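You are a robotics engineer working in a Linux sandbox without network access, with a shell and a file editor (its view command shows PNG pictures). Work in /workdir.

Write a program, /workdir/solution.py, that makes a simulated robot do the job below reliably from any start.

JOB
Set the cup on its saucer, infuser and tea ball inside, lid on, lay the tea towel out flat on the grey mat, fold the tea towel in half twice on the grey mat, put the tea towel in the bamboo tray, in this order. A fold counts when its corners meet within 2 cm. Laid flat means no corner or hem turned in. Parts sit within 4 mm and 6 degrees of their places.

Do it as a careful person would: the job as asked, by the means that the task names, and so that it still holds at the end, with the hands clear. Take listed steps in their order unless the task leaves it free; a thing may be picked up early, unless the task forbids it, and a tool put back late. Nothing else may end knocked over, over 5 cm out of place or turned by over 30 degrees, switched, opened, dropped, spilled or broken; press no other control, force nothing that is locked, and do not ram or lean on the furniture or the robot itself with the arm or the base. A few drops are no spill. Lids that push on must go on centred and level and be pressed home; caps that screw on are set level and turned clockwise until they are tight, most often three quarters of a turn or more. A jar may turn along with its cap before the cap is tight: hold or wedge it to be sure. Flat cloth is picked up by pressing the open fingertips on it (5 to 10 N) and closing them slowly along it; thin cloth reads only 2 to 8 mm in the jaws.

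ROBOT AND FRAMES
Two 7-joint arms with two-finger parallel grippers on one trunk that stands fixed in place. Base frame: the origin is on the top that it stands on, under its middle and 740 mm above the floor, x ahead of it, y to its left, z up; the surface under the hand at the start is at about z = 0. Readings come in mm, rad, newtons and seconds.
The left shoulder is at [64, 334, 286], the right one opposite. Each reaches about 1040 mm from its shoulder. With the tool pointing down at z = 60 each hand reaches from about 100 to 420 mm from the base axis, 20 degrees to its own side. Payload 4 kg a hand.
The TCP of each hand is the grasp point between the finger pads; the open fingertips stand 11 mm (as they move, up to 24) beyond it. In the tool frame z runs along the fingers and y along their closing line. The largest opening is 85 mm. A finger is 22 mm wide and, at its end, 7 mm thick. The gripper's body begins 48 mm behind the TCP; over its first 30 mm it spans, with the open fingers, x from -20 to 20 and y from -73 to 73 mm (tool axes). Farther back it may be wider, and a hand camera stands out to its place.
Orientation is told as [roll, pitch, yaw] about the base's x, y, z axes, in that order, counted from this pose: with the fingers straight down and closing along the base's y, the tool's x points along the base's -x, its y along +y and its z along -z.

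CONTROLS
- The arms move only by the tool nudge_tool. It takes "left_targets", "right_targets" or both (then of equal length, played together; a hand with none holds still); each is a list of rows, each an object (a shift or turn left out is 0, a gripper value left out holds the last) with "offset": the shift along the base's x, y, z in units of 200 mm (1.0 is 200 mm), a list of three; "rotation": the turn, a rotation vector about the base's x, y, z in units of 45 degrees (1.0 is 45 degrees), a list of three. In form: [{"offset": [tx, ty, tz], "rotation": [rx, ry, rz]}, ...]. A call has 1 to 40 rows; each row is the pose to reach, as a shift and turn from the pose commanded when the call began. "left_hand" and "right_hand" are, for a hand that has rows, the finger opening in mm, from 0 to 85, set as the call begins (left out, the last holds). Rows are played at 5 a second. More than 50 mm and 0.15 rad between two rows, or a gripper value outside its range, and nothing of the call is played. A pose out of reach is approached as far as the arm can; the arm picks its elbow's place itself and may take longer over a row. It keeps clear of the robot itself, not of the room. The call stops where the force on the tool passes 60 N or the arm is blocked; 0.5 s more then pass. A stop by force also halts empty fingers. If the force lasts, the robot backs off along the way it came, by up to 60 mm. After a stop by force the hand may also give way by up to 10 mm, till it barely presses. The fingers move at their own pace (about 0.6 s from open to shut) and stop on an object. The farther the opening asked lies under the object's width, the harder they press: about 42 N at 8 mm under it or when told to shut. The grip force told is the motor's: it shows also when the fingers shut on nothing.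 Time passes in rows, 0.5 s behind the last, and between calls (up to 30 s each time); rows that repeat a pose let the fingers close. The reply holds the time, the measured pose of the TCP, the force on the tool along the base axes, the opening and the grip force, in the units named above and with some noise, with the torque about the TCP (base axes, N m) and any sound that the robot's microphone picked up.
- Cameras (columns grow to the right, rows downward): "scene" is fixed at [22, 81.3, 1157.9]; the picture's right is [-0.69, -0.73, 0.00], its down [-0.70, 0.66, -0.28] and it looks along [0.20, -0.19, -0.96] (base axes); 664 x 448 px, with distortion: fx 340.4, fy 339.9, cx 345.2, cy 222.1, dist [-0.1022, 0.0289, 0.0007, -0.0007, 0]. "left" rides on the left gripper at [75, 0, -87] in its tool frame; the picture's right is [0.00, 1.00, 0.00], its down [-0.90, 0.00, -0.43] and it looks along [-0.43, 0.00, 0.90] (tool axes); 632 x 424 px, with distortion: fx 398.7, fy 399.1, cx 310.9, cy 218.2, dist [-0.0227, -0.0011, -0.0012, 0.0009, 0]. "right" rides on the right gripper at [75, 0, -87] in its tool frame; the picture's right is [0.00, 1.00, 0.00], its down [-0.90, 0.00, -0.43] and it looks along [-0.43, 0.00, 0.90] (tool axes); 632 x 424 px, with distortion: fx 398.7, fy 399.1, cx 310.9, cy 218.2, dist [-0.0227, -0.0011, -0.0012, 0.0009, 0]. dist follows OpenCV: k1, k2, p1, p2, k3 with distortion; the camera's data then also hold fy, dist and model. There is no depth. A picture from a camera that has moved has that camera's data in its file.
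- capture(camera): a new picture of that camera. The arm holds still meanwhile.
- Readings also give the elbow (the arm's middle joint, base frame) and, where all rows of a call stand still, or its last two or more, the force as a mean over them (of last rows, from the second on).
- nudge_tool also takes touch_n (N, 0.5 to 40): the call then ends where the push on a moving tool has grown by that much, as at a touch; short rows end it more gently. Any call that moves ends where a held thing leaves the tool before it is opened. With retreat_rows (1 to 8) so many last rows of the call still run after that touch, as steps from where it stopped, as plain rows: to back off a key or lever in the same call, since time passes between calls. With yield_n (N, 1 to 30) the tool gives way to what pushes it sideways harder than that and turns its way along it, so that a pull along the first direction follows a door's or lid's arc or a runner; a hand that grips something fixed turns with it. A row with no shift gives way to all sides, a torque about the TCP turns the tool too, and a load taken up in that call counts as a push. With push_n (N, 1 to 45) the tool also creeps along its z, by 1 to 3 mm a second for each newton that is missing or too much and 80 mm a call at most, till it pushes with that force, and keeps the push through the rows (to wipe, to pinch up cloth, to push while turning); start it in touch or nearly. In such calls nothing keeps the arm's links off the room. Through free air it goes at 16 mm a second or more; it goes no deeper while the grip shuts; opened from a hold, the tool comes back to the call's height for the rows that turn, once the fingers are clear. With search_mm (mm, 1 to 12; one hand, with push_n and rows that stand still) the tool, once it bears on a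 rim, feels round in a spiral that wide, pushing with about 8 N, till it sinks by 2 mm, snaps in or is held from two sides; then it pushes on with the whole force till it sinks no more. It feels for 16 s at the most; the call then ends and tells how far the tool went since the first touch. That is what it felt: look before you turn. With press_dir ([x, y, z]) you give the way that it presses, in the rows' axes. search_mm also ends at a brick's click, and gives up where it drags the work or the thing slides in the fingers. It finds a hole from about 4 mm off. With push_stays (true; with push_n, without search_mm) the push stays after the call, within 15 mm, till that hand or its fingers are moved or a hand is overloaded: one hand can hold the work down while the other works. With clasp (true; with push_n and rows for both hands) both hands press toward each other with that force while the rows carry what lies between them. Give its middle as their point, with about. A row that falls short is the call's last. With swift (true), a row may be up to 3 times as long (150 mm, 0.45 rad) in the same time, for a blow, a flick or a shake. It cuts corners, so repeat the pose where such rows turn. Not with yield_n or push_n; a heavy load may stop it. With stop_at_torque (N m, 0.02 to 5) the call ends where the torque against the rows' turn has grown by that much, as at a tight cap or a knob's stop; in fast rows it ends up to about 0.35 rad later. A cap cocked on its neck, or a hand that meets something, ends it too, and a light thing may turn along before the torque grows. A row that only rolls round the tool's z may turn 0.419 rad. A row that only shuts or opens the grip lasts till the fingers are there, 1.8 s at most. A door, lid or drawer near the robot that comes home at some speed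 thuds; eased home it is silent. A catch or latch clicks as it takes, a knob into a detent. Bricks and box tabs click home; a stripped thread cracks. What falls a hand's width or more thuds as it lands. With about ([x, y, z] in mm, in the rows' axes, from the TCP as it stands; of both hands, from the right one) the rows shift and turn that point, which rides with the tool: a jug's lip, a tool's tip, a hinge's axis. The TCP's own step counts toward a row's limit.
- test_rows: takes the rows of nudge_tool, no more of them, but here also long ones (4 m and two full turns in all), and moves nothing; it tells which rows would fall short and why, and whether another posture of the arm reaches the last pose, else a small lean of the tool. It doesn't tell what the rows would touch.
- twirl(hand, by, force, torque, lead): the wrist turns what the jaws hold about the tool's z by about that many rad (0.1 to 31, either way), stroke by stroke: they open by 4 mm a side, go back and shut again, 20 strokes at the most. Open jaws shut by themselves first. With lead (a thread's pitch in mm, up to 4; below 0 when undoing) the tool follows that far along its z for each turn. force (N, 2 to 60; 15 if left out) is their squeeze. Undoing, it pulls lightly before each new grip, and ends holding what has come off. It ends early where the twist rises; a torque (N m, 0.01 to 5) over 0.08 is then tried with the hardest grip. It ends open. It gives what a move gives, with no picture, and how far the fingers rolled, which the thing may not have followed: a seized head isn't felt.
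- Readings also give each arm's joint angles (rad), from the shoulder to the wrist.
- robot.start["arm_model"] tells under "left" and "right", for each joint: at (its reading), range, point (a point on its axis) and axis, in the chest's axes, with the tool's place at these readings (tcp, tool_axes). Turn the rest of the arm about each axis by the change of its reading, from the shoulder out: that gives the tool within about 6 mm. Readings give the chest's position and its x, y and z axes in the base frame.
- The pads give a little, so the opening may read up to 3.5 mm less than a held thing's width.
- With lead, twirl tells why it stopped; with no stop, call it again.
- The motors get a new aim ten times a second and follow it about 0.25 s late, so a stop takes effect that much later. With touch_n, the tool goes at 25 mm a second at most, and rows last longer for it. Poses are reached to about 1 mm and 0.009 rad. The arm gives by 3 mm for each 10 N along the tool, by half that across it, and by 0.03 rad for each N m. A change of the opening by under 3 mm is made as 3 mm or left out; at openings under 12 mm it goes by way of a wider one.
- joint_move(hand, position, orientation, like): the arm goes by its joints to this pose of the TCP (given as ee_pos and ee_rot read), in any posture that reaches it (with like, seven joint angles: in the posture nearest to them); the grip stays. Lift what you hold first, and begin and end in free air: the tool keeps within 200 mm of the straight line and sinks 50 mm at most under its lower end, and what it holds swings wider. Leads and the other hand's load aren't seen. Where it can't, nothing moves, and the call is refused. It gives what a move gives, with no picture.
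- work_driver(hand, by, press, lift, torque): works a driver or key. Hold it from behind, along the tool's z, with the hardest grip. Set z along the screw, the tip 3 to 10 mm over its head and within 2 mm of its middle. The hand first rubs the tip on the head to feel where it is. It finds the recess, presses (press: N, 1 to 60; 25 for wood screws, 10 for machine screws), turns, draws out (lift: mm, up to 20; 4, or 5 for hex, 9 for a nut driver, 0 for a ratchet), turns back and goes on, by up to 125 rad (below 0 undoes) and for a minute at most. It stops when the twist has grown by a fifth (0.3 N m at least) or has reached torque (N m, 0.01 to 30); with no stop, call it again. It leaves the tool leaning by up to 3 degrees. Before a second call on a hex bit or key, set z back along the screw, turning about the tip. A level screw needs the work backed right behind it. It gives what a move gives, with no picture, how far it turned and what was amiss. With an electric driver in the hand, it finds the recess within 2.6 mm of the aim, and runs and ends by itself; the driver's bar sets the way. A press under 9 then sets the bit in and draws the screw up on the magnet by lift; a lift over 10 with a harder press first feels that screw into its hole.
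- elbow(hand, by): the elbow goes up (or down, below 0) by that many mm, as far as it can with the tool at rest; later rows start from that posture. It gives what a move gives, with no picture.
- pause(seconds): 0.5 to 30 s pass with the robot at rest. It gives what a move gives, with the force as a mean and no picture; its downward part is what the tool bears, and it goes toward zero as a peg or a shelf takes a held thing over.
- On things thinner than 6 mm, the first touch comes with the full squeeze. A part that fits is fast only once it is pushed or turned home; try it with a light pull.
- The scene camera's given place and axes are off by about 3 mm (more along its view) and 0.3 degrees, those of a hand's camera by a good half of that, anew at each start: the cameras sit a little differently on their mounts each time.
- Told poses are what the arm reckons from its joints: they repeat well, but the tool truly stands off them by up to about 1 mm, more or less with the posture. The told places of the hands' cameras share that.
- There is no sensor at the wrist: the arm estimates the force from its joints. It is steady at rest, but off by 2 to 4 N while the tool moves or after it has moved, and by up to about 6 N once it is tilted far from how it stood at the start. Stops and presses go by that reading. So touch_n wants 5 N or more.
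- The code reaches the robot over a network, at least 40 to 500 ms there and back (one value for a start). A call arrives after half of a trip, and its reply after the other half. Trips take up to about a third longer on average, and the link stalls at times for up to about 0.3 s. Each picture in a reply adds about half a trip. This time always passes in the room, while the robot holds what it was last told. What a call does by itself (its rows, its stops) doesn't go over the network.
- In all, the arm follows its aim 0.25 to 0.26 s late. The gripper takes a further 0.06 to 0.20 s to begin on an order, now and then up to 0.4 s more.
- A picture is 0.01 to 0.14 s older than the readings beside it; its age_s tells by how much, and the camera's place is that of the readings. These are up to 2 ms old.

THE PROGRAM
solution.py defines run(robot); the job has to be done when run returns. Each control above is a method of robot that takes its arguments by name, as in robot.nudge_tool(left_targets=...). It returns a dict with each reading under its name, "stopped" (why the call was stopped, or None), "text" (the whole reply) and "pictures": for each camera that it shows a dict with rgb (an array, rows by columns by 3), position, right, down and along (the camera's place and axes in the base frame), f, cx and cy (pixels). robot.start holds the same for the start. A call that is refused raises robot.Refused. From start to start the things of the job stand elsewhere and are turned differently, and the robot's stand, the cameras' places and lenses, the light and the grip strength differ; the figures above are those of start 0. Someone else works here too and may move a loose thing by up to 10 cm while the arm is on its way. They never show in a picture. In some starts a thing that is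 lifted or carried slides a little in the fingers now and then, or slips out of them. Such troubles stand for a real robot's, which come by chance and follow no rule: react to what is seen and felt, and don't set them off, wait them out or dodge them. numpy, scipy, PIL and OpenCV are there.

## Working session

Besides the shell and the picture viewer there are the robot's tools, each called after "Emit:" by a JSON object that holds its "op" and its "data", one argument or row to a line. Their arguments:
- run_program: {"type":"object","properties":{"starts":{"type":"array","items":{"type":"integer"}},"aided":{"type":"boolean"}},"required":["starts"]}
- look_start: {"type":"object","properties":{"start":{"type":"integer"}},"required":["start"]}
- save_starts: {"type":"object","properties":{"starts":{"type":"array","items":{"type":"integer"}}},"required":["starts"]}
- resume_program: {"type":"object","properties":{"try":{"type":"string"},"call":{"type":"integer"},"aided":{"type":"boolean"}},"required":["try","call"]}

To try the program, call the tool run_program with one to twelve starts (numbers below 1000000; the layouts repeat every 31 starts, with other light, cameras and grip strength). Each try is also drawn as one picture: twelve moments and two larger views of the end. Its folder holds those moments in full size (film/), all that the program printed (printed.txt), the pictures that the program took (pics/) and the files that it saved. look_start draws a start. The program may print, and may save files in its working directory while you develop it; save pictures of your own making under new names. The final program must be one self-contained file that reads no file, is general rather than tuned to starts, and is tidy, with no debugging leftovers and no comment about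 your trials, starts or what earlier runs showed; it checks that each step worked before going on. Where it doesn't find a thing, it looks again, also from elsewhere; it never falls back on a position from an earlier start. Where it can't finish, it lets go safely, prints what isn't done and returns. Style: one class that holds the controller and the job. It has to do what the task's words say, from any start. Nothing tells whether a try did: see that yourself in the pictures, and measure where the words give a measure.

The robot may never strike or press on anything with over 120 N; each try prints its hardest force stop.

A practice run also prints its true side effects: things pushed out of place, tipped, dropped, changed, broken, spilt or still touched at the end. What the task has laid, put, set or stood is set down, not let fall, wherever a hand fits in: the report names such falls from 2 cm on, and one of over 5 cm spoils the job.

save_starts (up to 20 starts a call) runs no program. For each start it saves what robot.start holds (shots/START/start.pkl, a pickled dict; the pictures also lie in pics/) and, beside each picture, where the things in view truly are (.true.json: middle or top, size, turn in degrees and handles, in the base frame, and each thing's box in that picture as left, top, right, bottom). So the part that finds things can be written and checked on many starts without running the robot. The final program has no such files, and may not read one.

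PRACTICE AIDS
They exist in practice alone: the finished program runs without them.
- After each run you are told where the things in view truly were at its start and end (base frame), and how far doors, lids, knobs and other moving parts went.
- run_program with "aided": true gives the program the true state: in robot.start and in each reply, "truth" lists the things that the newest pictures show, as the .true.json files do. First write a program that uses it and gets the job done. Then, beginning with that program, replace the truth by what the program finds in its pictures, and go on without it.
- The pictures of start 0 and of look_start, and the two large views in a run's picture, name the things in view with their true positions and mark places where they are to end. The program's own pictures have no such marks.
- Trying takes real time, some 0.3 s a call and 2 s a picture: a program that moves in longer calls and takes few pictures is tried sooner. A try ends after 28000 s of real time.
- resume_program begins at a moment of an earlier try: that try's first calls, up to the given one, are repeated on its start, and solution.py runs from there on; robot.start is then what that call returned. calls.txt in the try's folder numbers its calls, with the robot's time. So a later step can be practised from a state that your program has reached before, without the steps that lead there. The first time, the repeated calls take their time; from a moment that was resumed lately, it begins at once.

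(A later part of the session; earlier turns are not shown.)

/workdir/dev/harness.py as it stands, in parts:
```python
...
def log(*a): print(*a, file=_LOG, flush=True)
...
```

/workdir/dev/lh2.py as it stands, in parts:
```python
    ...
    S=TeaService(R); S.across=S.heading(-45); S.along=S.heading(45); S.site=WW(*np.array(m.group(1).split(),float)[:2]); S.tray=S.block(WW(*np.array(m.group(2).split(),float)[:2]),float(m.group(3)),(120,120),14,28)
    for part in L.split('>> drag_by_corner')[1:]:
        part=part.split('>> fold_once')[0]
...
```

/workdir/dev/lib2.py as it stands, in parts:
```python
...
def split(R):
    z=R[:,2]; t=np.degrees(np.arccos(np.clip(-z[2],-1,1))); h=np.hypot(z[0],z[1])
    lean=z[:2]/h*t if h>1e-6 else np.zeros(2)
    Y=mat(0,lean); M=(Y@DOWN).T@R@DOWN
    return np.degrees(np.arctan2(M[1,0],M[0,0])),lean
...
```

Emit:
{"op": "run_program", "data": {
  "starts": [189,190,192,195,197,199,200,202,204,209,211,215],
  "aided": true
}}

```text
start 189: the program ran to its end; ended at 470 s after 220 calls; force stops 0; side effects: none; picture: runs/141_start189/film.png
truly, at the start (base frame, mm): wooden saucer middle [113.0, -109.0, 8.0], turned -88.0 degrees; tall tea cup middle [202.0, 17.0, 39.0], turned 46.0 degrees; tea infuser middle [136.0, 81.0, 29.0], turned 46.0 degrees; tea ball middle [202.0, 150.0, 16.0], turned 46.0 degrees; tea cup lid middle [268.0, 86.0, 19.0], turned 46.0 degrees; tea towel middle [502.0, -641.0, 18.0], its own corners [[600.0, -746.0, 1.0], [485.0, -674.0, 5.0], [484.0, -491.0, 1.0], [378.0, -657.0, 1.0]], 26% lying open; grey mat top [300.0, -223.0, 0.0], turned 135.0 degrees; towel basket top [638.0, -355.0, 4.0], turned 137.0 degrees
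truly, at the end (base frame, mm): wooden saucer middle [113.0, -109.0, 8.0], turned -88.0 degrees; tall tea cup middle [112.0, -110.0, 40.0], turned 46.0 degrees; tea infuser middle [112.0, -109.0, 61.0], turned 46.0 degrees; tea cup lid middle [111.0, -109.0, 94.0], turned 46.0 degrees; tea towel middle [618.0, -356.0, 8.0], its own corners [[586.0, -251.0, 6.0], [593.0, -257.0, 12.0], [593.0, -247.0, 7.0], [594.0, -251.0, 6.0]], 26% lying open; grey mat top [300.0, -223.0, 0.0], turned 135.0 degrees; towel basket top [638.0, -355.0, 4.0], turned 137.0 degrees; black tray middle [201.0, 81.0, 7.0], turned 136.0 degrees; bamboo tray middle [638.0, -355.0, 14.0], turned 137.0 degrees
The tea set is together.
The towel lies flat.
The corners lie about 12 mm apart.
The corners lie about 7 mm apart.
The towel is in the tray.
DONE 469.6

start 190: the program ran to its end; ended at 429 s after 199 calls; force stops 0; side effects: none; picture: runs/141_start190/film.png
truly, at the start (base frame, mm): wooden saucer middle [97.0, -142.0, 8.0], turned 165.0 degrees; tall tea cup middle [191.0, 7.0, 39.0], turned 44.0 degrees; tea infuser middle [127.0, 74.0, 29.0], turned 44.0 degrees; tea ball middle [196.0, 139.0, 16.0], turned 44.0 degrees; tea cup lid middle [260.0, 73.0, 19.0], turned 44.0 degrees; tea towel middle [512.0, -586.0, 18.0], its own corners [[546.0, -692.0, 4.0], [526.0, -596.0, 1.0], [499.0, -438.0, 1.0], [518.0, -613.0, 33.0]], 21% lying open; grey mat top [301.0, -223.0, 0.0], turned 135.0 degrees; towel basket top [612.0, -324.0, 4.0], turned 136.0 degrees; bamboo tray middle [612.0, -324.0, 14.0], turned 136.0 degrees
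truly, at the end (base frame, mm): wooden saucer middle [97.0, -142.0, 8.0], turned 165.0 degrees; tall tea cup middle [97.0, -143.0, 40.0], turned 43.0 degrees; tea infuser middle [97.0, -144.0, 61.0], turned 44.0 degrees; tea cup lid middle [97.0, -144.0, 94.0], turned 44.0 degrees; tea towel middle [595.0, -328.0, 8.0], its own corners [[566.0, -221.0, 6.0], [575.0, -220.0, 13.0], [577.0, -216.0, 9.0], [573.0, -222.0, 7.0]], 26% lying open; grey mat top [301.0, -223.0, 0.0], turned 135.0 degrees; towel basket top [612.0, -324.0, 4.0], turned 136.0 degrees; black tray middle [192.0, 71.0, 7.0], turned 134.0 degrees; bamboo tray middle [612.0, -324.0, 14.0], turned 136.0 degrees
The tea set is together.
The towel lies flat.
The corners lie about 14 mm apart.
The corners lie about 4 mm apart.
The towel is in the tray.
DONE 428.7

start 192: the program ran to its end; ended at 726 s after 320 calls; force stops 0; side effects: none; picture: runs/141_start192/film.png
truly, at the start (base frame, mm): wooden saucer middle [67.0, -125.0, 8.0], turned -6.0 degrees; tall tea cup middle [185.0, 30.0, 39.0], turned 49.0 degrees; tea infuser middle [115.0, 90.0, 29.0], turned 49.0 degrees; tea ball middle [178.0, 162.0, 16.0], turned 49.0 degrees; tea cup lid middle [247.0, 101.0, 19.0], turned 49.0 degrees; tea towel middle [524.0, -655.0, 26.0], its own corners [[540.0, -760.0, 10.0], [533.0, -656.0, 1.0], [520.0, -531.0, 1.0], [518.0, -690.0, 40.0]], 18% lying open; grey mat top [300.0, -223.0, 0.0], turned 135.0 degrees; towel basket top [626.0, -335.0, 4.0], turned 133.0 degrees; bamboo tray middle [626.0, -335.0, 14.0], turned 133.0 degrees
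truly, at the end (base frame, mm): wooden saucer middle [67.0, -125.0, 8.0], turned -6.0 degrees; tall tea cup middle [67.0, -125.0, 40.0], turned 49.0 degrees; tea infuser middle [67.0, -125.0, 61.0], turned 53.0 degrees; tea cup lid middle [67.0, -125.0, 94.0], turned 49.0 degrees; tea towel middle [344.0, -161.0, 2.0], its own corners [[348.0, 69.0, 4.0], [566.0, -122.0, 1.0], [344.0, -383.0, 17.0], [133.0, -180.0, 15.0]], 97% lying open; grey mat top [300.0, -223.0, 0.0], turned 135.0 degrees; towel basket top [626.0, -335.0, 4.0], turned 133.0 degrees; black tray middle [180.0, 93.0, 7.0], turned 139.0 degrees; bamboo tray middle [626.0, -335.0, 14.0], turned 133.0 degrees
The tea set is together.
The towel lies flat.
The corners lie about 23 mm apart.
405 the corners do not meet
Not done: lay out, fold and put away the towel (the towel does not lie flat).
DONE 726.3

start 195: the program ran to its end; ended at 458 s after 200 calls; force stops 0; side effects: none; picture: runs/141_start195/film.png
truly, at the start (base frame, mm): wooden saucer middle [82.0, -120.0, 8.0], turned -179.0 degrees; tall tea cup middle [169.0, 15.0, 39.0], turned 46.0 degrees; tea infuser middle [103.0, 79.0, 29.0], turned 46.0 degrees; tea ball middle [169.0, 147.0, 16.0], turned 46.0 degrees; tea cup lid middle [235.0, 83.0, 19.0], turned 46.0 degrees; tea towel middle [512.0, -631.0, 20.0], its own corners [[523.0, -735.0, 1.0], [479.0, -658.0, 1.0], [503.0, -496.0, 1.0], [513.0, -653.0, 36.0]], 21% lying open; grey mat top [300.0, -223.0, 0.0], turned 135.0 degrees; towel basket top [596.0, -318.0, 4.0], turned 131.0 degrees; black tray middle [168.0, 78.0, 7.0], turned 136.0 degrees; bamboo tray middle [596.0, -318.0, 14.0], turned 131.0 degrees
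truly, at the end (base frame, mm): wooden saucer middle [82.0, -120.0, 8.0], turned -179.0 degrees; tall tea cup middle [82.0, -121.0, 40.0], turned 46.0 degrees; tea cup lid middle [82.0, -121.0, 94.0], turned 46.0 degrees; tea towel middle [587.0, -317.0, 8.0], its own corners [[570.0, -210.0, 7.0], [579.0, -208.0, 10.0], [579.0, -206.0, 8.0], [579.0, -209.0, 7.0]], 26% lying open; grey mat top [300.0, -223.0, 0.0], turned 135.0 degrees; towel basket top [596.0, -318.0, 4.0], turned 131.0 degrees; black tray middle [168.0, 78.0, 7.0], turned 136.0 degrees; bamboo tray middle [596.0, -318.0, 14.0], turned 131.0 degrees
The tea set is together.
The towel lies flat.
The corners lie about 11 mm apart.
The corners lie about 5 mm apart.
The towel is in the tray.
DONE 458.1

start 197: the program ran to its end; ended at 710 s after 286 calls; force stops 0; side effects: none; picture: runs/141_start197/film.png
truly, at the start (base frame, mm): wooden saucer middle [98.0, -115.0, 8.0], turned -167.0 degrees; tall tea cup middle [165.0, 36.0, 39.0], turned 34.0 degrees; tea infuser middle [113.0, 112.0, 29.0], turned 34.0 degrees; tea ball middle [192.0, 166.0, 16.0], turned 34.0 degrees; tea cup lid middle [244.0, 90.0, 19.0], turned 34.0 degrees; tea towel middle [516.0, -648.0, 22.0], its own corners [[622.0, -726.0, 14.0], [526.0, -642.0, 1.0], [460.0, -527.0, 1.0], [509.0, -675.0, 39.0]], 22% lying open; grey mat top [301.0, -223.0, 0.0], turned 135.0 degrees; towel basket top [640.0, -361.0, 4.0], turned 133.0 degrees; bamboo tray middle [640.0, -361.0, 14.0], turned 133.0 degrees
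truly, at the end (base frame, mm): wooden saucer middle [98.0, -115.0, 8.0], turned -167.0 degrees; tall tea cup middle [98.0, -115.0, 40.0], turned 36.0 degrees; tea infuser middle [97.0, -116.0, 61.0], turned 31.0 degrees; tea cup lid middle [99.0, -116.0, 94.0], turned 34.0 degrees; tea towel middle [345.0, -191.0, 2.0], its own corners [[357.0, 31.0, 1.0], [563.0, -178.0, 1.0], [370.0, -361.0, 3.0], [179.0, -170.0, 10.0]], 87% lying open; grey mat top [301.0, -223.0, 0.0], turned 135.0 degrees; towel basket top [640.0, -361.0, 4.0], turned 133.0 degrees; black tray middle [177.0, 99.0, 7.0], turned 124.0 degrees; bamboo tray middle [640.0, -361.0, 14.0], turned 133.0 degrees
The tea set is together.
The towel lies flat.
The corners lie about 27 mm apart.
491 the corners do not meet
Not done: lay out, fold and put away the towel (the towel does not lie flat).
DONE 709.9

start 199: the program ran to its end; ended at 471 s after 206 calls; force stops 0; side effects: none; picture: runs/141_start199/film.png
truly, at the start (base frame, mm): wooden saucer middle [78.0, -138.0, 8.0], turned -87.0 degrees; tall tea cup middle [176.0, 10.0, 39.0], turned 41.0 degrees; tea infuser middle [116.0, 79.0, 29.0], turned 41.0 degrees; tea ball middle [188.0, 141.0, 16.0], turned 41.0 degrees; tea cup lid middle [248.0, 72.0, 19.0], turned 41.0 degrees; tea towel middle [516.0, -663.0, 18.0], its own corners [[605.0, -746.0, 1.0], [495.0, -689.0, 1.0], [435.0, -530.0, 1.0], [533.0, -695.0, 40.0]], 20% lying open; grey mat top [300.0, -223.0, 0.0], turned 135.0 degrees; towel basket top [615.0, -347.0, 4.0], turned 135.0 degrees; bamboo tray middle [615.0, -347.0, 14.0], turned 135.0 degrees
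truly, at the end (base frame, mm): wooden saucer middle [78.0, -139.0, 8.0], turned -87.0 degrees; tall tea cup middle [78.0, -139.0, 40.0], turned 41.0 degrees; tea cup lid middle [79.0, -139.0, 94.0], turned 41.0 degrees; tea towel middle [600.0, -347.0, 8.0], its own corners [[572.0, -241.0, 6.0], [579.0, -239.0, 11.0], [580.0, -235.0, 8.0], [583.0, -241.0, 7.0]], 26% lying open; grey mat top [300.0, -223.0, 0.0], turned 135.0 degrees; towel basket top [615.0, -347.0, 4.0], turned 135.0 degrees; bamboo tray middle [615.0, -347.0, 14.0], turned 135.0 degrees; black tray middle [181.0, 73.0, 7.0], turned 131.0 degrees
The tea set is together.
The towel lies flat.
The corners lie about 15 mm apart.
The corners lie about 4 mm apart.
The towel is in the tray.
DONE 470.4

start 200: the program ran to its end; ended at 437 s after 212 calls; force stops 0; side effects: none; picture: runs/141_start200/film.png
truly, at the start (base frame, mm): wooden saucer middle [84.0, -143.0, 8.0], turned 170.0 degrees; tall tea cup middle [173.0, 40.0, 39.0], turned 45.0 degrees; tea infuser middle [108.0, 105.0, 29.0], turned 45.0 degrees; tea ball middle [176.0, 172.0, 16.0], turned 45.0 degrees; tea cup lid middle [241.0, 107.0, 19.0], turned 45.0 degrees; tea towel middle [516.0, -639.0, 16.0], its own corners [[584.0, -740.0, 1.0], [527.0, -654.0, 1.0], [444.0, -512.0, 1.0], [581.0, -571.0, 1.0]], 24% lying open; grey mat top [300.0, -223.0, 0.0], turned 135.0 degrees; towel basket top [615.0, -347.0, 4.0], turned 135.0 degrees; bamboo tray middle [615.0, -347.0, 14.0], turned 135.0 degrees
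truly, at the end (base frame, mm): wooden saucer middle [84.0, -143.0, 8.0], turned 170.0 degrees; tall tea cup middle [84.0, -144.0, 40.0], turned 44.0 degrees; tea cup lid middle [83.0, -144.0, 94.0], turned 45.0 degrees; tea towel middle [601.0, -346.0, 9.0], its own corners [[586.0, -242.0, 16.0], [576.0, -238.0, 7.0], [586.0, -232.0, 8.0], [584.0, -243.0, 9.0]], 27% lying open; grey mat top [300.0, -223.0, 0.0], turned 135.0 degrees; towel basket top [615.0, -347.0, 4.0], turned 135.0 degrees; black tray middle [174.0, 103.0, 7.0], turned 135.0 degrees; bamboo tray middle [615.0, -347.0, 14.0], turned 135.0 degrees
The tea set is together.
The towel lies flat.
The corners lie about 16 mm apart.
The corners lie about 14 mm apart.
The towel is in the tray.
DONE 436.9

start 202: the program ran to its end; ended at 529 s after 202 calls; force stops 0; side effects: none; picture: runs/141_start202/film.png
truly, at the start (base frame, mm): wooden saucer middle [94.0, -77.0, 8.0], turned 126.0 degrees; tall tea cup middle [214.0, 28.0, 39.0], turned 54.0 degrees; tea infuser middle [140.0, 82.0, 29.0], turned 54.0 degrees; tea ball middle [195.0, 159.0, 16.0], turned 54.0 degrees; tea cup lid middle [270.0, 105.0, 19.0], turned 54.0 degrees; tea towel middle [547.0, -657.0, 18.0], its own corners [[628.0, -746.0, 1.0], [547.0, -670.0, 1.0], [457.0, -551.0, 1.0], [465.0, -715.0, 1.0]], 26% lying open; grey mat top [300.0, -223.0, 0.0], turned 135.0 degrees; towel basket top [621.0, -338.0, 4.0], turned 135.0 degrees; bamboo tray middle [621.0, -338.0, 14.0], turned 135.0 degrees
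truly, at the end (base frame, mm): wooden saucer middle [94.0, -77.0, 8.0], turned 126.0 degrees; tall tea cup middle [95.0, -78.0, 40.0], turned 54.0 degrees; tea cup lid middle [94.0, -77.0, 94.0], turned 54.0 degrees; tea towel middle [602.0, -339.0, 9.0], its own corners [[593.0, -239.0, 28.0], [573.0, -235.0, 5.0], [579.0, -228.0, 8.0], [580.0, -230.0, 15.0]], 26% lying open; grey mat top [300.0, -223.0, 0.0], turned 135.0 degrees; towel basket top [621.0, -338.0, 4.0], turned 135.0 degrees; black tray middle [204.0, 91.0, 7.0], turned 144.0 degrees; bamboo tray middle [621.0, -338.0, 14.0], turned 135.0 degrees
The tea set is together.
The towel lies flat.
The corners lie about 10 mm apart.
The corners lie about 13 mm apart.
The towel is in the tray.
DONE 528.3

start 204: the program ran to its end; ended at 532 s after 225 calls; force stops 0; side effects: none; picture: runs/141_start204/film.png
truly, at the start (base frame, mm): wooden saucer middle [76.0, -134.0, 8.0], turned -114.0 degrees; tall tea cup middle [186.0, 23.0, 39.0], turned 46.0 degrees; tea infuser middle [121.0, 87.0, 29.0], turned 46.0 degrees; tea ball middle [187.0, 155.0, 16.0], turned 46.0 degrees; tea cup lid middle [253.0, 91.0, 19.0], turned 46.0 degrees; tea towel middle [479.0, -577.0, 18.0], its own corners [[527.0, -696.0, 1.0], [475.0, -591.0, 1.0], [412.0, -428.0, 1.0], [569.0, -546.0, 1.0]], 28% lying open; grey mat top [300.0, -223.0, 0.0], turned 135.0 degrees; towel basket top [631.0, -351.0, 4.0], turned 136.0 degrees; black tray middle [186.0, 86.0, 7.0], turned 136.0 degrees; bamboo tray middle [631.0, -351.0, 14.0], turned 136.0 degrees
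truly, at the end (base frame, mm): wooden saucer middle [76.0, -134.0, 8.0], turned -114.0 degrees; tall tea cup middle [76.0, -135.0, 40.0], turned 46.0 degrees; tea cup lid middle [77.0, -134.0, 94.0], turned 47.0 degrees; tea towel middle [616.0, -352.0, 8.0], its own corners [[594.0, -242.0, 10.0], [590.0, -251.0, 5.0], [595.0, -246.0, 5.0], [595.0, -241.0, 7.0]], 25% lying open; grey mat top [300.0, -223.0, 0.0], turned 135.0 degrees; towel basket top [631.0, -351.0, 4.0], turned 136.0 degrees; black tray middle [186.0, 86.0, 7.0], turned 136.0 degrees; bamboo tray middle [631.0, -351.0, 14.0], turned 136.0 degrees
The tea set is together.
The towel lies flat.
The corners lie about 11 mm apart.
The corners lie about 5 mm apart.
The towel is in the tray.
DONE 532.2

start 209: the program ran to its end; ended at 708 s after 329 calls; force stops 0; side effects: none; picture: runs/141_start209/film.png
truly, at the start (base frame, mm): wooden saucer middle [77.0, -133.0, 8.0], turned -15.0 degrees; tall tea cup middle [152.0, 45.0, 39.0], turned 34.0 degrees; tea infuser middle [101.0, 121.0, 29.0], turned 34.0 degrees; tea ball middle [180.0, 174.0, 16.0], turned 34.0 degrees; tea cup lid middle [231.0, 97.0, 19.0], turned 34.0 degrees; tea towel middle [513.0, -621.0, 20.0], its own corners [[549.0, -719.0, 1.0], [487.0, -625.0, 1.0], [460.0, -506.0, 9.0], [512.0, -666.0, 29.0]], 18% lying open; grey mat top [300.0, -223.0, 0.0], turned 135.0 degrees; towel basket top [640.0, -365.0, 4.0], turned 138.0 degrees; bamboo tray middle [640.0, -365.0, 14.0], turned 138.0 degrees
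truly, at the end (base frame, mm): wooden saucer middle [77.0, -133.0, 8.0], turned -15.0 degrees; tall tea cup middle [77.0, -134.0, 40.0], turned 34.0 degrees; tea cup lid middle [78.0, -135.0, 94.0], turned 34.0 degrees; tea towel middle [627.0, -371.0, 9.0], its own corners [[615.0, -253.0, 13.0], [624.0, -269.0, 8.0], [620.0, -272.0, 12.0], [597.0, -264.0, 11.0]], 27% lying open; grey mat top [300.0, -223.0, 0.0], turned 135.0 degrees; towel basket top [640.0, -365.0, 4.0], turned 138.0 degrees; black tray middle [165.0, 107.0, 7.0], turned 124.0 degrees; bamboo tray middle [640.0, -365.0, 14.0], turned 138.0 degrees
The tea set is together.
The towel lies flat.
344 the towel is not in the fingers
376 the towel is not in the fingers
The towel lies flat.
The corners lie about 28 mm apart.
The corners lie about 21 mm apart.
Not done: lay out, fold and put away the towel (it lies in the tray, but its corners may not meet).
DONE 707.8

start 211: the program ran to its end; ended at 712 s after 306 calls; force stops 0; side effects: none; picture: runs/141_start211/film.png
truly, at the start (base frame, mm): wooden saucer middle [92.0, -77.0, 8.0], turned 132.0 degrees; tall tea cup middle [188.0, 22.0, 39.0], turned 40.0 degrees; tea infuser middle [129.0, 93.0, 29.0], turned 40.0 degrees; tea ball middle [202.0, 154.0, 16.0], turned 40.0 degrees; tea cup lid middle [261.0, 83.0, 19.0], turned 40.0 degrees; tea towel middle [484.0, -597.0, 17.0], its own corners [[569.0, -718.0, 1.0], [485.0, -611.0, 1.0], [437.0, -438.0, 1.0], [564.0, -557.0, 1.0]], 27% lying open; grey mat top [300.0, -223.0, 0.0], turned 135.0 degrees; towel basket top [622.0, -334.0, 4.0], turned 136.0 degrees; bamboo tray middle [622.0, -334.0, 14.0], turned 136.0 degrees; black tray middle [194.0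, 86.0, 7.0], turned 130.0 degrees
truly, at the end (base frame, mm): wooden saucer middle [92.0, -77.0, 8.0], turned 132.0 degrees; tall tea cup middle [92.0, -78.0, 40.0], turned 40.0 degrees; tea infuser middle [92.0, -77.0, 61.0], turned 40.0 degrees; tea cup lid middle [92.0, -78.0, 94.0], turned 40.0 degrees; tea towel middle [359.0, -166.0, 2.0], its own corners [[136.0, -179.0, 16.0], [342.0, -383.0, 16.0], [581.0, -151.0, 11.0], [386.0, 61.0, 1.0]], 98% lying open; grey mat top [300.0, -223.0, 0.0], turned 135.0 degrees; towel basket top [622.0, -334.0, 4.0], turned 136.0 degrees; black tray middle [194.0, 86.0, 7.0], turned 130.0 degrees; bamboo tray middle [622.0, -334.0, 14.0], turned 136.0 degrees
The tea set is together.
The towel lies flat.
The corners lie about 20 mm apart.
357 the corners do not meet
382 fell short
Not done: lay out, fold and put away the towel (the towel does not lie flat).
DONE 711.5

start 215: the program ran to its end; ended at 804 s after 366 calls; force stops 0; side effects: none; picture: runs/141_start215/film.png
truly, at the start (base frame, mm): wooden saucer middle [117.0, -117.0, 8.0], turned -51.0 degrees; tall tea cup middle [201.0, 35.0, 39.0], turned 56.0 degrees; tea infuser middle [125.0, 86.0, 29.0], turned 56.0 degrees; tea ball middle [179.0, 165.0, 16.0], turned 56.0 degrees; tea cup lid middle [255.0, 113.0, 19.0], turned 56.0 degrees; tea towel middle [550.0, -651.0, 19.0], its own corners [[628.0, -769.0, 1.0], [527.0, -683.0, 4.0], [551.0, -486.0, 4.0], [499.0, -698.0, 1.0]], 26% lying open; grey mat top [301.0, -223.0, 0.0], turned 135.0 degrees; towel basket top [608.0, -330.0, 4.0], turned 135.0 degrees; bamboo tray middle [608.0, -330.0, 14.0], turned 135.0 degrees
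truly, at the end (base frame, mm): wooden saucer middle [117.0, -117.0, 8.0], turned -51.0 degrees; tall tea cup middle [117.0, -118.0, 40.0], turned 56.0 degrees; tea cup lid middle [118.0, -119.0, 94.0], turned 56.0 degrees; tea towel middle [591.0, -328.0, 8.0], its own corners [[581.0, -218.0, 7.0], [567.0, -221.0, 6.0], [570.0, -220.0, 12.0], [565.0, -228.0, 7.0]], 26% lying open; grey mat top [301.0, -223.0, 0.0], turned 135.0 degrees; towel basket top [608.0, -330.0, 4.0], turned 135.0 degrees; black tray middle [189.0, 97.0, 7.0], turned 146.0 degrees; bamboo tray middle [608.0, -330.0, 14.0], turned 135.0 degrees
53 stopped in row 4 (left hand): the held thing left the tool; the comman
The tea set is together.
The towel lies flat.
The corners lie about 22 mm apart.
362 the corners do not meet
386 stopped in row 18 (right hand): the held thing left the tool; the comm
482 the towel is not in the fingers
The towel lies flat.
The corners lie about 16 mm apart.
The corners lie about 17 mm apart.
The towel is in the tray.
DONE 804.0
```

```bash
cd /workdir/runs; for d in 141_*; do echo "== $d $(grep -h '^real' $d/log.txt) $(grep -h '^DONE' $d/log.txt)"; grep -hE "near\?|FLAT\?|>> (take_open_hem|drag_by|lay_by_hem|lay_for|best_hem)|TRUE|CLAMP|EST|!! |<< pull" $d/log.txt | sed -E 's/ +near\? (True|False).*shear ([-0-9.]+).*/near\1 \2/; s/ +FLAT\? (True|False).*shear ([-0-9.]+).*/FLAT\1 \2/; s/True/+/; s/False/-/; s/>> take_open_hem/hem/; s/>> drag_by_corner/drag/; s/>> best_hem_hold/b/; s/>> lay_by_hem.*/lay/; s/>> lay_for.*/next/; s/<< pull_taut ([0-9]+).*/\1/; s/ +TRUE ([a-z_]+) spread ([0-9]+).*/[\1 \2]/; s/ +CLAMP .* w ([0-9.]+) off (.*)/clamp w\1 \2/; s/ +EST/est/; s/!! trouble (.{0,25}).*/!\1/' | tr '\n' ';' | cut -c1-1100; echo; done
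```

```text
== 141_start189 real 1717 DONE 469.6
b;drag;466;next;335;next;268;lay;b;248;lay;near+ -0.4;FLAT+ -0.7;[fold_once 10];[push_to_edge 14];clamp w2.4 [14.3  7.9];[fold_again 10];est 12.4;[push_to_edge 12];clamp w4.0 [ -97.1 -102.4];[lay_in_tray 11];est 7.1;

== 141_start190 real 1480 DONE 428.7
b;drag;442;next;258;lay;near- 0.5;hem 1;270;lay;near+ -0.9;FLAT+ -0.9;[fold_once 8];[push_to_edge 12];clamp w2.5 [10.8  5.1];[fold_again 9];est 13.6;[push_to_edge 13];clamp w4.0 [ -97.  -100.5];[lay_in_tray 12];est 4.4;

== 141_start192 real 2535 DONE 726.3
b;drag;467;next;322;next;240;lay;near+ 1.4;hem 1;269;lay;near+ -0.7;FLAT+ -1.0;[fold_once 19];[push_to_edge 20];clamp w2.3 [10.  -3.8];[fold_again 28];est 22.7;!the corners do not meet;b;drag;417;next;b;drag;421;next;b;drag;446;next;256;lay;b;311;next;272;lay;near+ 1.4;hem 1;272;lay;

== 141_start195 real 1773 DONE 458.1
b;drag;445;next;224;lay;b;273;lay;near+ -0.8;FLAT+ -0.8;[fold_once 9];[push_to_edge 10];clamp w2.8 [13.5  9. ];[fold_again 8];est 11.3;[push_to_edge 8];clamp w4.4 [ -99.5 -102.3];[lay_in_tray 10];est 4.5;

== 141_start197 real 2448 DONE 709.9
b;drag;461;next;b;266;lay;near- 1.3;hem 1;272;lay;near+ 0.6;hem 1;273;lay;near+ -0.8;FLAT+ -0.8;[fold_once 6];[push_to_edge 6];clamp w2.4 [18.5 12.9];[fold_again 23];est 26.9;!the corners do not meet;b;drag;418;next;301;next;228;lay;b;282;lay;near- 2.2;b;268;lay;

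== 141_start199 real 1592 DONE 470.4
b;drag;399;next;258;lay;near+ 0.9;hem 1;272;lay;near+ -0.9;FLAT+ -0.9;[fold_once 7];[push_to_edge 13];clamp w2.4 [10.3  6.4];[fold_again 14];est 15.5;[push_to_edge 19];clamp w4.1 [ -96.9 -102.5];[lay_in_tray 11];est 4.1;

== 141_start200 real 1639 DONE 436.9
b;drag;448;next;325;next;241;lay;near- -5.5;hem 1;282;lay;near+ -0.4;FLAT+ -0.4;[fold_once 9];[push_to_edge 15];clamp w2.5 [ 9.6 11.4];[fold_again 15];est 15.8;[push_to_edge 15];clamp w4.0 [-102.2 -108.9];[lay_in_tray 14];est 13.9;

== 141_start202 real 1753 DONE 528.3
b;drag;444;next;271;lay;near+ 1.9;hem 1;273;lay;near+ -0.1;FLAT+ -0.6;[fold_once 13];[push_to_edge 14];clamp w2.4 [11.6 12.7];[fold_again 25];est 9.7;[push_to_edge 26];clamp w4.0 [ -98.2 -104.2];[lay_in_tray 31];est 13.4;

== 141_start204 real 1880 DONE 532.2
b;drag;441;next;321;next;234;lay;b;205;lay;near+ 0.0;FLAT+ -0.1;[fold_once 14];[push_to_edge 21];clamp w10.9 [9.6 9.2];[fold_again 14];est 10.7;[push_to_edge 17];clamp w3.9 [-98.4 -98. ];[lay_in_tray 11];est 5.0;

== 141_start209 real 2447 DONE 707.8
b;drag;444;next;277;lay;near+ 2.2;hem 1;267;lay;near+ -1.2;FLAT+ -1.0;[fold_once 5];[push_to_edge 6];clamp w2.3 [15.3 10.4];!the towel is not in the f;b;!the towel is not in the f;drag;462;next;b;280;lay;near+ -0.2;FLAT+ -0.8;[fold_once 11];[push_to_edge 9];clamp w2.3 [14.2 14.5];[fold_again 21];est 27.9;[push_to_edge 21];clamp w4.0 [ -96.5 -107.1];[lay_in_tray 28];est 21.3;

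== 141_start211 real 2554 DONE 711.5
b;drag;466;next;256;lay;near+ 2.3;hem 1;273;lay;near+ -0.9;FLAT+ -1.2;[fold_once 8];[push_to_edge 13];clamp w2.4 [13.5 12.1];[fold_again 18];est 19.8;!the corners do not meet;b;drag;!fell short;b;drag;305;next;b;278;lay;b;300;next;274;lay;drag;411;next;b;273;lay;

== 141_start215 real 2743 DONE 804.0
!stopped in row 4 (left ha;b;drag;457;next;247;lay;b;244;lay;near+ -0.2;FLAT+ 0.7;[fold_once 9];[push_to_edge 17];clamp w2.4 [ 8.5 16.3];[fold_again 22];est 22.4;!the corners do not meet;b;drag;!stopped in row 18 (right ;b;drag;416;next;b;!the towel is not in the f;drag;286;lay;b;271;lay;near+ -0.0;FLAT+ 0.1;[fold_once 6];[push_to_edge 7];clamp w2.4 [ 9.6 13.1];[fold_again 17];est 15.8;[push_to_edge 16];clamp w4.0 [-100.1 -107.9];[lay_in_tray 19];est 16.8;
```

```bash
cd /workdir/dev; python3 st1.py fold_again 141; cp o.png o1.png; python3 st1.py lay_in_tray 141; python3 -c "
import cv2,numpy as np
cv2.imwrite('o.png',np.vstack([cv2.imread('o1.png'),cv2.imread('o.png')]))"
```

```text
(no output)
```

View /workdir/dev/o.png

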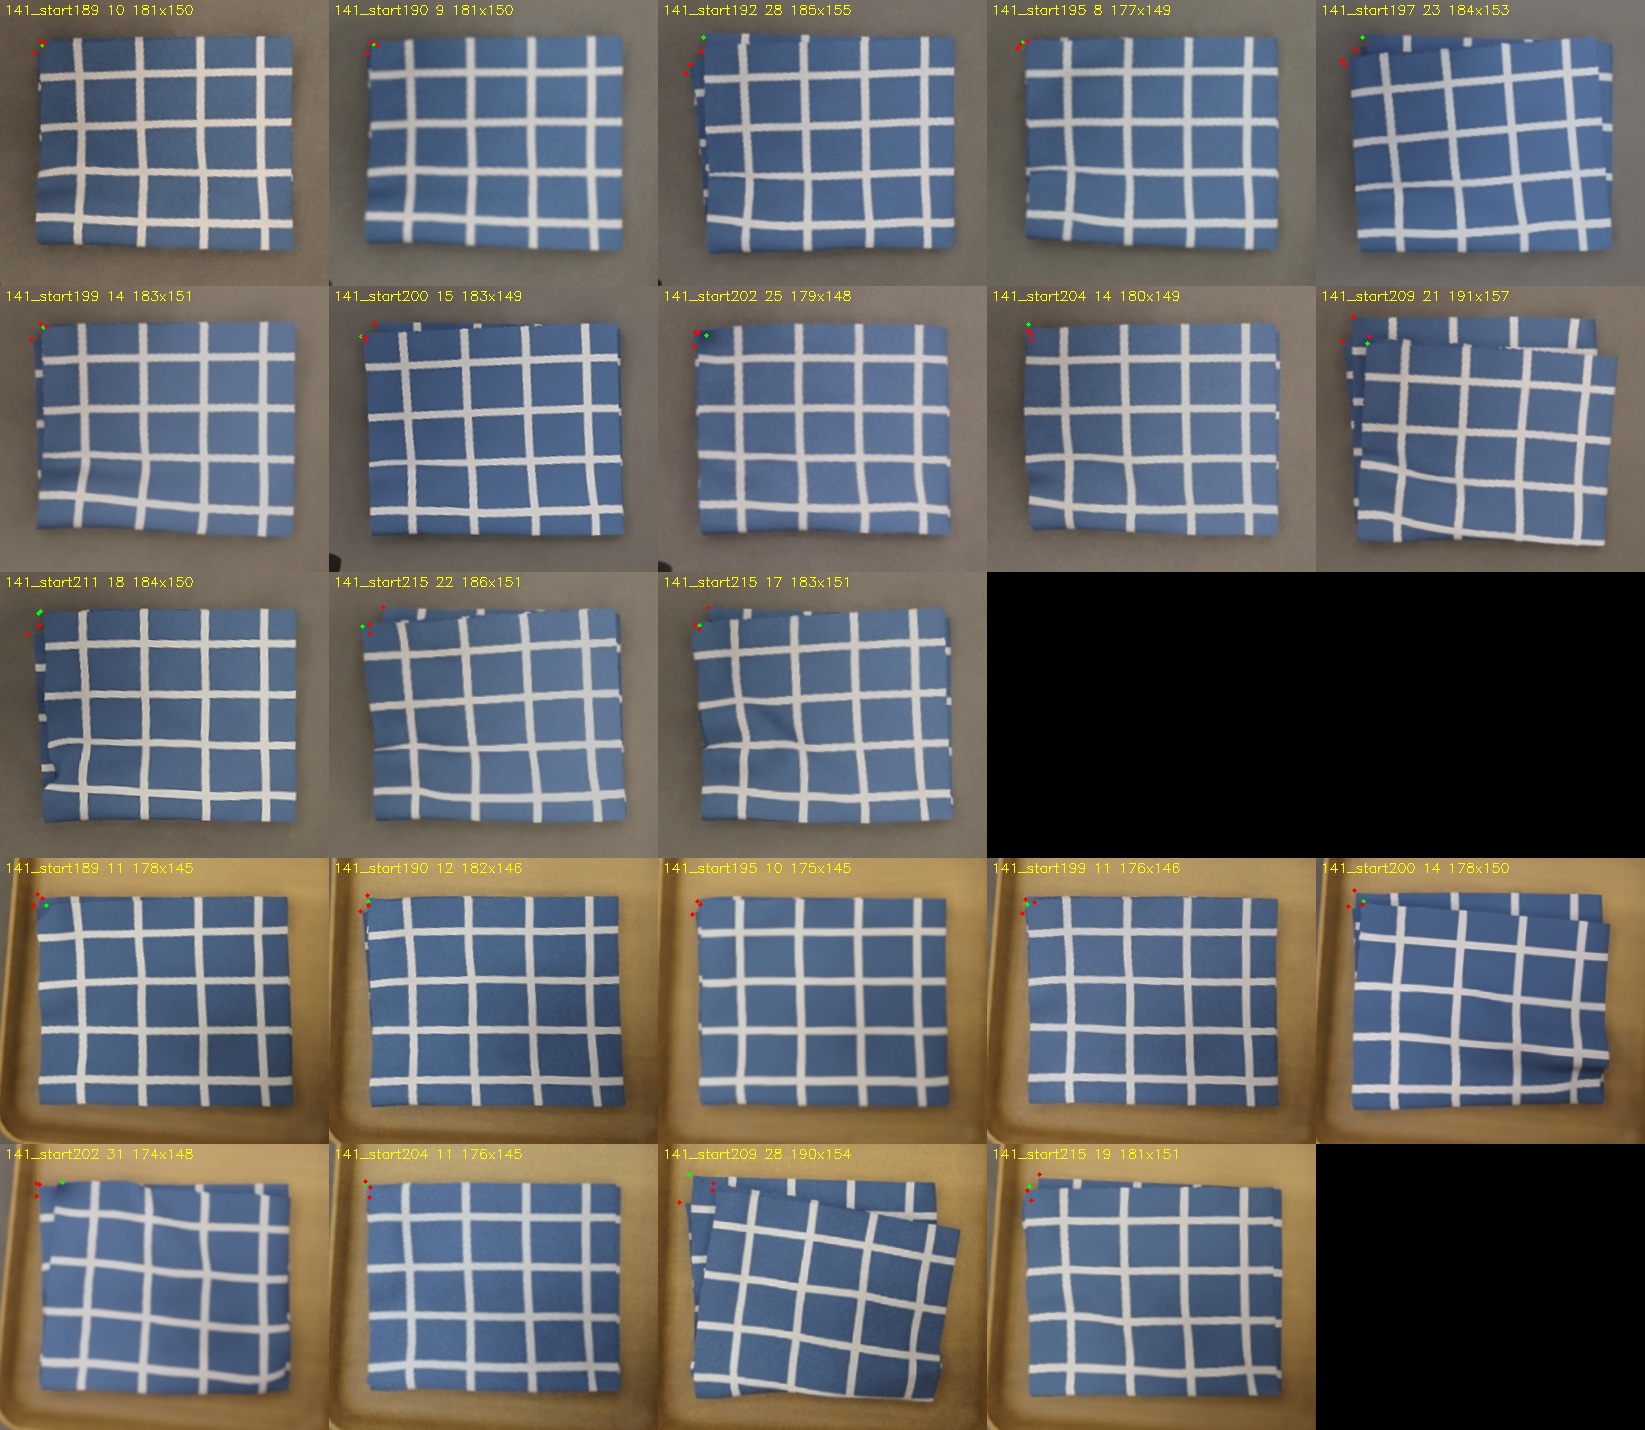

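```bash
cd /workdir/runs; python3 - <<'EOF'
import re,glob
for d in sorted(glob.glob('141_*')):
    L=open(d+'/log.txt').read()
    for part in L.split('>> fold_once')[1:]:
        t=re.findall(r'TRUE (\w+) spread (\d+) (\[\[.*\]\])',part)
        p2=part.split('>> fold_again')[1].split('>> lay_in_tray')[0].split('!! trouble')[0].split('CLAMP')[1]
        w=re.findall(r'R\[ *([-0-9.]+) +([-0-9.]+) +([-0-9.]+) *\] tw\d+ \[[^\]]*\] w([0-9]\.[0-9]) ',p2)
        print(d[-3:],'pinch',[x[3] for x in w[:5]],*[f'{a[:6]} {c}' for a,b,c in t[:3]])
EOF
grep -E "near\?|FLAT\?" 141_start202/log.txt 141_start192/log.txt 141_start215/log.txt 141_start197/log.txt| cut -c1-200; grep -E "TRUE" 141_start202/log.txt; sed -n '/CLAMP/,/trouble/p' 141_start209/log.txt | cut -c1-170 | head -34
```

```text
189 pinch ['2.4', '4.0', '3.6', '3.6'] fold_o [[-4, -7], [1, 1], [9, 0]] push_t [[-4, -7], [0, 1], [13, 0]] fold_a [[-5, 3, 0, 1], [5, -1, -3, 0], [1, 1, 2, 5]]
190 pinch ['2.9', '2.9', '2.9'] fold_o [[-3, -6], [1, 4], [0, 3]] push_t [[-4, -7], [6, 4], [10, 4]] fold_a [[-4, 3, -1, 1], [5, -1, -3, -1], [2, 4, 5, 8]]
192 pinch ['4.7', '4.4', '4.4'] fold_o [[-11, -14], [-16, 1], [0, -1]] push_t [[-11, -14], [-6, -1], [15, -2]] fold_a [[-7, -3, 6, 4], [12, 5, -13, -4], [2, 5, 6, 5]]
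195 pinch ['4.4', '4.4', '4.4'] fold_o [[-2, -4], [1, 2], [9, 0]] push_t [[-4, -4], [8, 6], [6, 2]] fold_a [[-3, 4, -1, 1], [3, -2, 0, -1], [2, 3, 3, 5]]
197 pinch ['1.6', '4.0', '3.6', '4.0'] fold_o [[-4, -6], [1, 1], [2, 1]] push_t [[-4, -6], [2, 1], [1, 2]] fold_a [[3, 8, -6, -5], [-3, -11, 5, 8], [6, 8, 2, 4]]
199 pinch ['4.1', '4.1', '4.1'] fold_o [[-2, -6], [2, 3], [1, 4]] push_t [[-2, -5], [9, 4], [9, 1]] fold_a [[-7, 4, 0, 2], [7, -2, -4, -1], [2, 2, 3, 8]]
200 pinch ['4.0', '4.0', '4.0'] fold_o [[5, -1], [1, 2], [7, 1]] push_t [[4, 1], [8, 2], [12, 0]] fold_a [[0, 6, -2, -4], [5, -7, 1, 1], [1, 1, 4, 9]]
202 pinch ['4.4', '4.0', '4.0'] fold_o [[1, -4], [0, 0], [3, 12]] push_t [[1, -1], [4, 9], [3, 11]] fold_a [[-3, 0, -2, 5], [7, -3, -3, -1], [1, 4, 9, 23]]
204 pinch ['3.9', '3.9', '3.9'] fold_o [[1, 0], [-11, 1], [9, 4]] push_t [[1, -1], [-8, 3], [19, 2]] fold_a [[1, 2, -2, -1], [6, 1, -1, -6], [1, 2, 4, 10]]
209 pinch ['0.0', '1.7', '0.0'] fold_o [[-4, -4], [0, 3], [2, -1]] push_t [[-5, -4], [2, 3], [2, -2]]
209 pinch ['0.0', '3.6', '3.3', '3.3'] fold_o [[4, -1], [4, 1], [10, 4]] push_t [[2, -1], [4, 1], [8, 3]] fold_a [[-11, -3, 8, 6], [5, -12, 1, 6], [6, 9, 5, 10]]
211 pinch ['4.8', '2.7', '3.2'] fold_o [[-4, -7], [1, 3], [0, -1]] push_t [[-3, -7], [8, 0], [9, 0]] fold_a [[-6, 2, 3, 1], [9, 3, -7, -5], [1, 2, 5, 5]]
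215 pinch ['1.9', '3.1', '3.1', '3.1'] fold_o [[7, 7], [3, 3], [1, 4]] push_t [[6, 8], [4, 11], [7, 11]] fold_a [[-1, 9, -2, -6], [7, -11, 1, 3], [1, 1, 2, 11]]
215 pinch ['4.0', '3.6', '3.6'] fold_o [[6, 0], [3, -1], [-1, 2]] push_t [[6, 0], [2, 0], [-1, 2]] fold_a [[-1, 6, -4, -1], [5, -10, 2, 2], [4, 5, 4, 10]]
141_start202/log.txt:   near? True 0.97 [291. 346. 294. 357.] [ 6. -1.] az -48 shear 1.9 gaps [3. 2. 5. 0.] 5/13 -5/1 6/12 2/3
141_start202/log.txt:   near? True 0.98 [293. 351. 297. 353.] [-4.  7.] az -44 shear -0.1 gaps [1. 2. 2. 2.] 3/14 -1/14 3/11 4/3
141_start202/log.txt:   FLAT? True 1.0 [294. 355. 297. 353.] [-4.  5.] az -44 shear -0.6 gaps [3. 1. 1. 0.] -1/12 -2/11 1/8 3/2
141_start192/log.txt:   near? True 0.98 [289. 350. 292. 352.] [-25. -18.] az -40 shear 1.4 gaps [7. 2. 1. 1.] 7/21 3/16 0/4 0/1
141_start192/log.txt:   near? True 0.99 [291. 352. 295. 353.] [-6.  8.] az -43 shear -0.7 gaps [3. 1. 1. 4.] 3/16 -5/11 2/1 4/1
141_start192/log.txt:   FLAT? True 1.0 [294. 355. 294. 354.] [-8.  5.] az -43 shear -1.0 gaps [0. 0. 0. 1.] -1/14 -4/5 1/1 2/1
141_start192/log.txt:   near? True 0.96 [281. 354. 297. 343.] [  1. -12.] az -41 shear 1.4 gaps [ 1. 10.  5.  8.] -3/22 16/19 8/3 10/1
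141_start215/log.txt:   near? True 0.97 [279. 357. 298. 340.] [-2.  5.] az -45 shear -0.2 gaps [9. 3. 4. 6.] -8/10 4/14 0/1 6/4
141_start215/log.txt:   FLAT? True 0.97 [284. 354. 295. 345.] [-9. -3.] az -45 shear 0.7 gaps [3. 1. 3. 3.] -1/6 1/14 0/1 5/4
141_start215/log.txt:   near? True 0.98 [290. 354. 294. 352.] [-3.  6.] az -42 shear -0.0 gaps [5. 1. 4. 4.] 3/15 3/17 4/1 4/1
141_start215/log.txt:   FLAT? True 0.98 [292. 355. 294. 354.] [-3.  4.] az -42 shear 0.1 gaps [2. 1. 3. 3.] 2/13 2/16 1/1 3/1
141_start197/log.txt:   near? False 0.88 [293. 301. 289. 330.] [18. -7.] az -51 shear 1.3 gaps [3. 1. 5. 1.] 2/12 34/12 8/1 -1/6
141_start197/log.txt:   near? True 0.97 [293. 349. 296. 350.] [1. 9.] az -45 shear 0.6 gaps [2. 3. 5. 2.] 0/16 7/15 7/1 0/1
141_start197/log.txt:   near? True 0.98 [294. 350. 296. 353.] [-4.  9.] az -44 shear -0.8 gaps [3. 1. 2. 1.] 0/16 4/16 5/1 -1/1
141_start197/log.txt:   FLAT? True 0.99 [297. 353. 296. 354.] [-8.  3.] az -44 shear -0.8 gaps [1. 0. 1. 0.] -2/13 2/10 4/1 -1/1
141_start197/log.txt:   near? False 0.9 [309. 289. 341. 292.] [ 12. -35.] az -44 shear 2.2 gaps [14.  1. 10.  3.] 21/22 16/14 4/7 1/5
   TRUE fold_once spread 13 [[1, -4], [0, 0], [3, 12]] 0.5 16.0
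   TRUE push_to_edge spread 14 [[1, -1], [4, 9], [3, 11]] 0.5 10.0
   TRUE fold_again spread 25 [[-3, 0, -2, 5], [7, -3, -3, -1], [1, 4, 9, 23]] 0.26 24.0
   TRUE push_to_edge spread 26 [[-8, 2, 3, 3], [-3, 1, -2, 4], [-2, 3, 6, 20]] 0.25 22.0
   TRUE lay_in_tray spread 31 [[-5, -5, -3, 13], [7, -2, -2, -3], [5, 8, 15, 28]] 0.26 28.0
   CLAMP [394.7 340.1   7.7] w 2.3 off [15.3 10.4]
#156 t=312.8  R[385.9 188.9 151.1] tw196 [-8. -0.] w32.0 F[2 0 2] E[318. -82. 690.]
#157 t=314.2  R[385.6 189.7  14. ] tw196 [-8.  0.] w32.0 F[0 0 1] E[360.  27. 636.]
#158 t=315.7  R[385.4 189.9   1.9] tw196 [-8.  0.] w32.0 F[1 0 3] E[364.  38. 628.] stopped in row 5 (right hand): the force on the tool changed by as much as was asked; 
#159 t=317.7  R[385.5 191.    3.1] tw196 [-9.  0.] w0.0 F[1 2 7] E[367.  36. 628.]
#160 t=319.4  R[385.4 191.    3.2] tw196 [-8.  0.] w32.0 F[1 0 2] E[366.  36. 628.]
#161 t=321.1  R[384.7 181.7  58.8] tw196 [-8.  0.] w32.0 F[1 0 1] E[346. -17. 662.]
#162 t=322.1  R[384.8 187.1 152.2] tw196 [-8.  0.] w39.9 F[0 0 1] E[319. -85. 691.]
#163 t=323.5  R[385.2 186.7  13. ] tw196 [-8. -0.] w39.9 F[0 1 1] E[365.  26. 635.]
#164 t=325.0  R[386.1 187.4   1. ] tw196 [-8. -0.] w39.9 F[0 0 2] E[371.  36. 627.] stopped in row 5 (right hand): the force on the tool changed by as much as was asked; 
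#165 t=330.8  R[386.1 189.4   2.6] tw196 [-8.  1.] w1.7 F[ 2 -1  8] E[363.  37. 628.]
#166 t=332.5  R[386.  189.4   2.8] tw196 [-8.  1.] w32.3 F[ 0 -1  1] E[363.  37. 629.]
#167 t=333.5  R[385.  178.7  58. ] tw196 [-8.  0.] w32.3 F[0 0 2] E[346. -17. 662.]
#168 t=334.9  R[384.7 193.5 152.5] tw196 [-8. -0.] w26.4 F[ 0 -1  1] E[323. -81. 689.]
#169 t=336.2  R[384.8 192.5  13. ] tw196 [-8.  0.] w26.4 F[0 0 1] E[363.  28. 634.]
#170 t=337.7  R[385.1 193.3   2.8] tw196 [-8.  0.] w26.4 F[0 0 2] E[366.  38. 628.] stopped in row 4 (right hand): the force on the tool changed by as much as was asked; 
#171 t=343.5  R[386.3 194.1   3. ] tw196 [-8.  0.] w0.0 F[1 0 8] E[366.  38. 627.]
!! trouble the towel is not in the fingers
   CLAMP [399.9 340.8   8. ] w 2.3 off [14.2 14.5]
#277 t=574.4  R[390.2 183.2 150.7] tw197 [-8. -0.] w32.0 F[ 1 -1  1] E[353. -96. 688.]
#278 t=575.6  R[391.6 182.8  14.8] tw198 [-8. -0.] w32.0 F[-1 -1  2] E[394.  13. 634.]
#279 t=577.1  R[391.  183.4   1.8] tw197 [-8. -0.] w32.0 F[1 0 3] E[394.  26. 626.] stopped in row 5 (right hand): the force on the tool changed by as much as was asked; 
#280 t=578.6  R[391.4 184.3   2.2] tw197 [-8.  0.] w0.0 F[1 0 8] E[392.  27. 627.]
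#281 t=580.2  R[391.4 183.9   2.3] tw197 [-8.  0.] w32.0 F[0 0 1] E[392.  27. 627.]
#282 t=581.4  R[390.7 175.1  58.9] tw197 [-8.  0.] w32.0 F[ 0 -1  0] E[382. -31. 660.]
#283 t=582.4  R[390.9 179.  150.6] tw197 [-8.  0.] w39.9 F[-1 -1  1] E[ 353. -100.  689.]
#284 t=583.6  R[390.5 181.   13.8] tw197 [-8. -0.] w39.9 F[ 1 -1  2] E[393.  14. 634.]
#285 t=585.2  R[390.9 180.5   0.6] tw197 [-8.  0.] w39.9 F[0 0 2] E[393.  27. 626.] stopped in row 5 (right hand): the force on the tool changed by as much as was asked; 
#286 t=591.0  R[391.4 182.    2.1] tw197 [-9.  0.] w3.6 F[1 0 8] E[393.  25. 627.]
#287 t=596.9  L[346.2 380.4 111.8] tw259 [-0. 61.] w2.3 F[ 2 -1  1] R[504.8 370.6  98.9] tw292 [1. 0.] w3.3 F[0 0 1] E[486.  74. 536.]
#288 t=601.6  L[346.9 135.8  12.2] tw285 [-0. 52.] w2.3 F[0 0 0] R[505.2 137.    8.6] tw305 [ 0. 25.] w3.3 F[-1  0  1] E[515. -84. 615.]
#289 t=602.6  R[505.2 137.    8.5] tw305 [ 0. 25.] w22.4 F[-1  0  1] E[515. -84. 615.]
#290 t=603.6  R[505.6 110.8  62.9] tw308 [ 0. 25.] w22.4 F[1 1 2] E[ 508. -188.  637.]
#291 t=604.6  L[347.2 135.7  13.4] tw285 [-0. 52.] w16.5 F[0 0 1]
```

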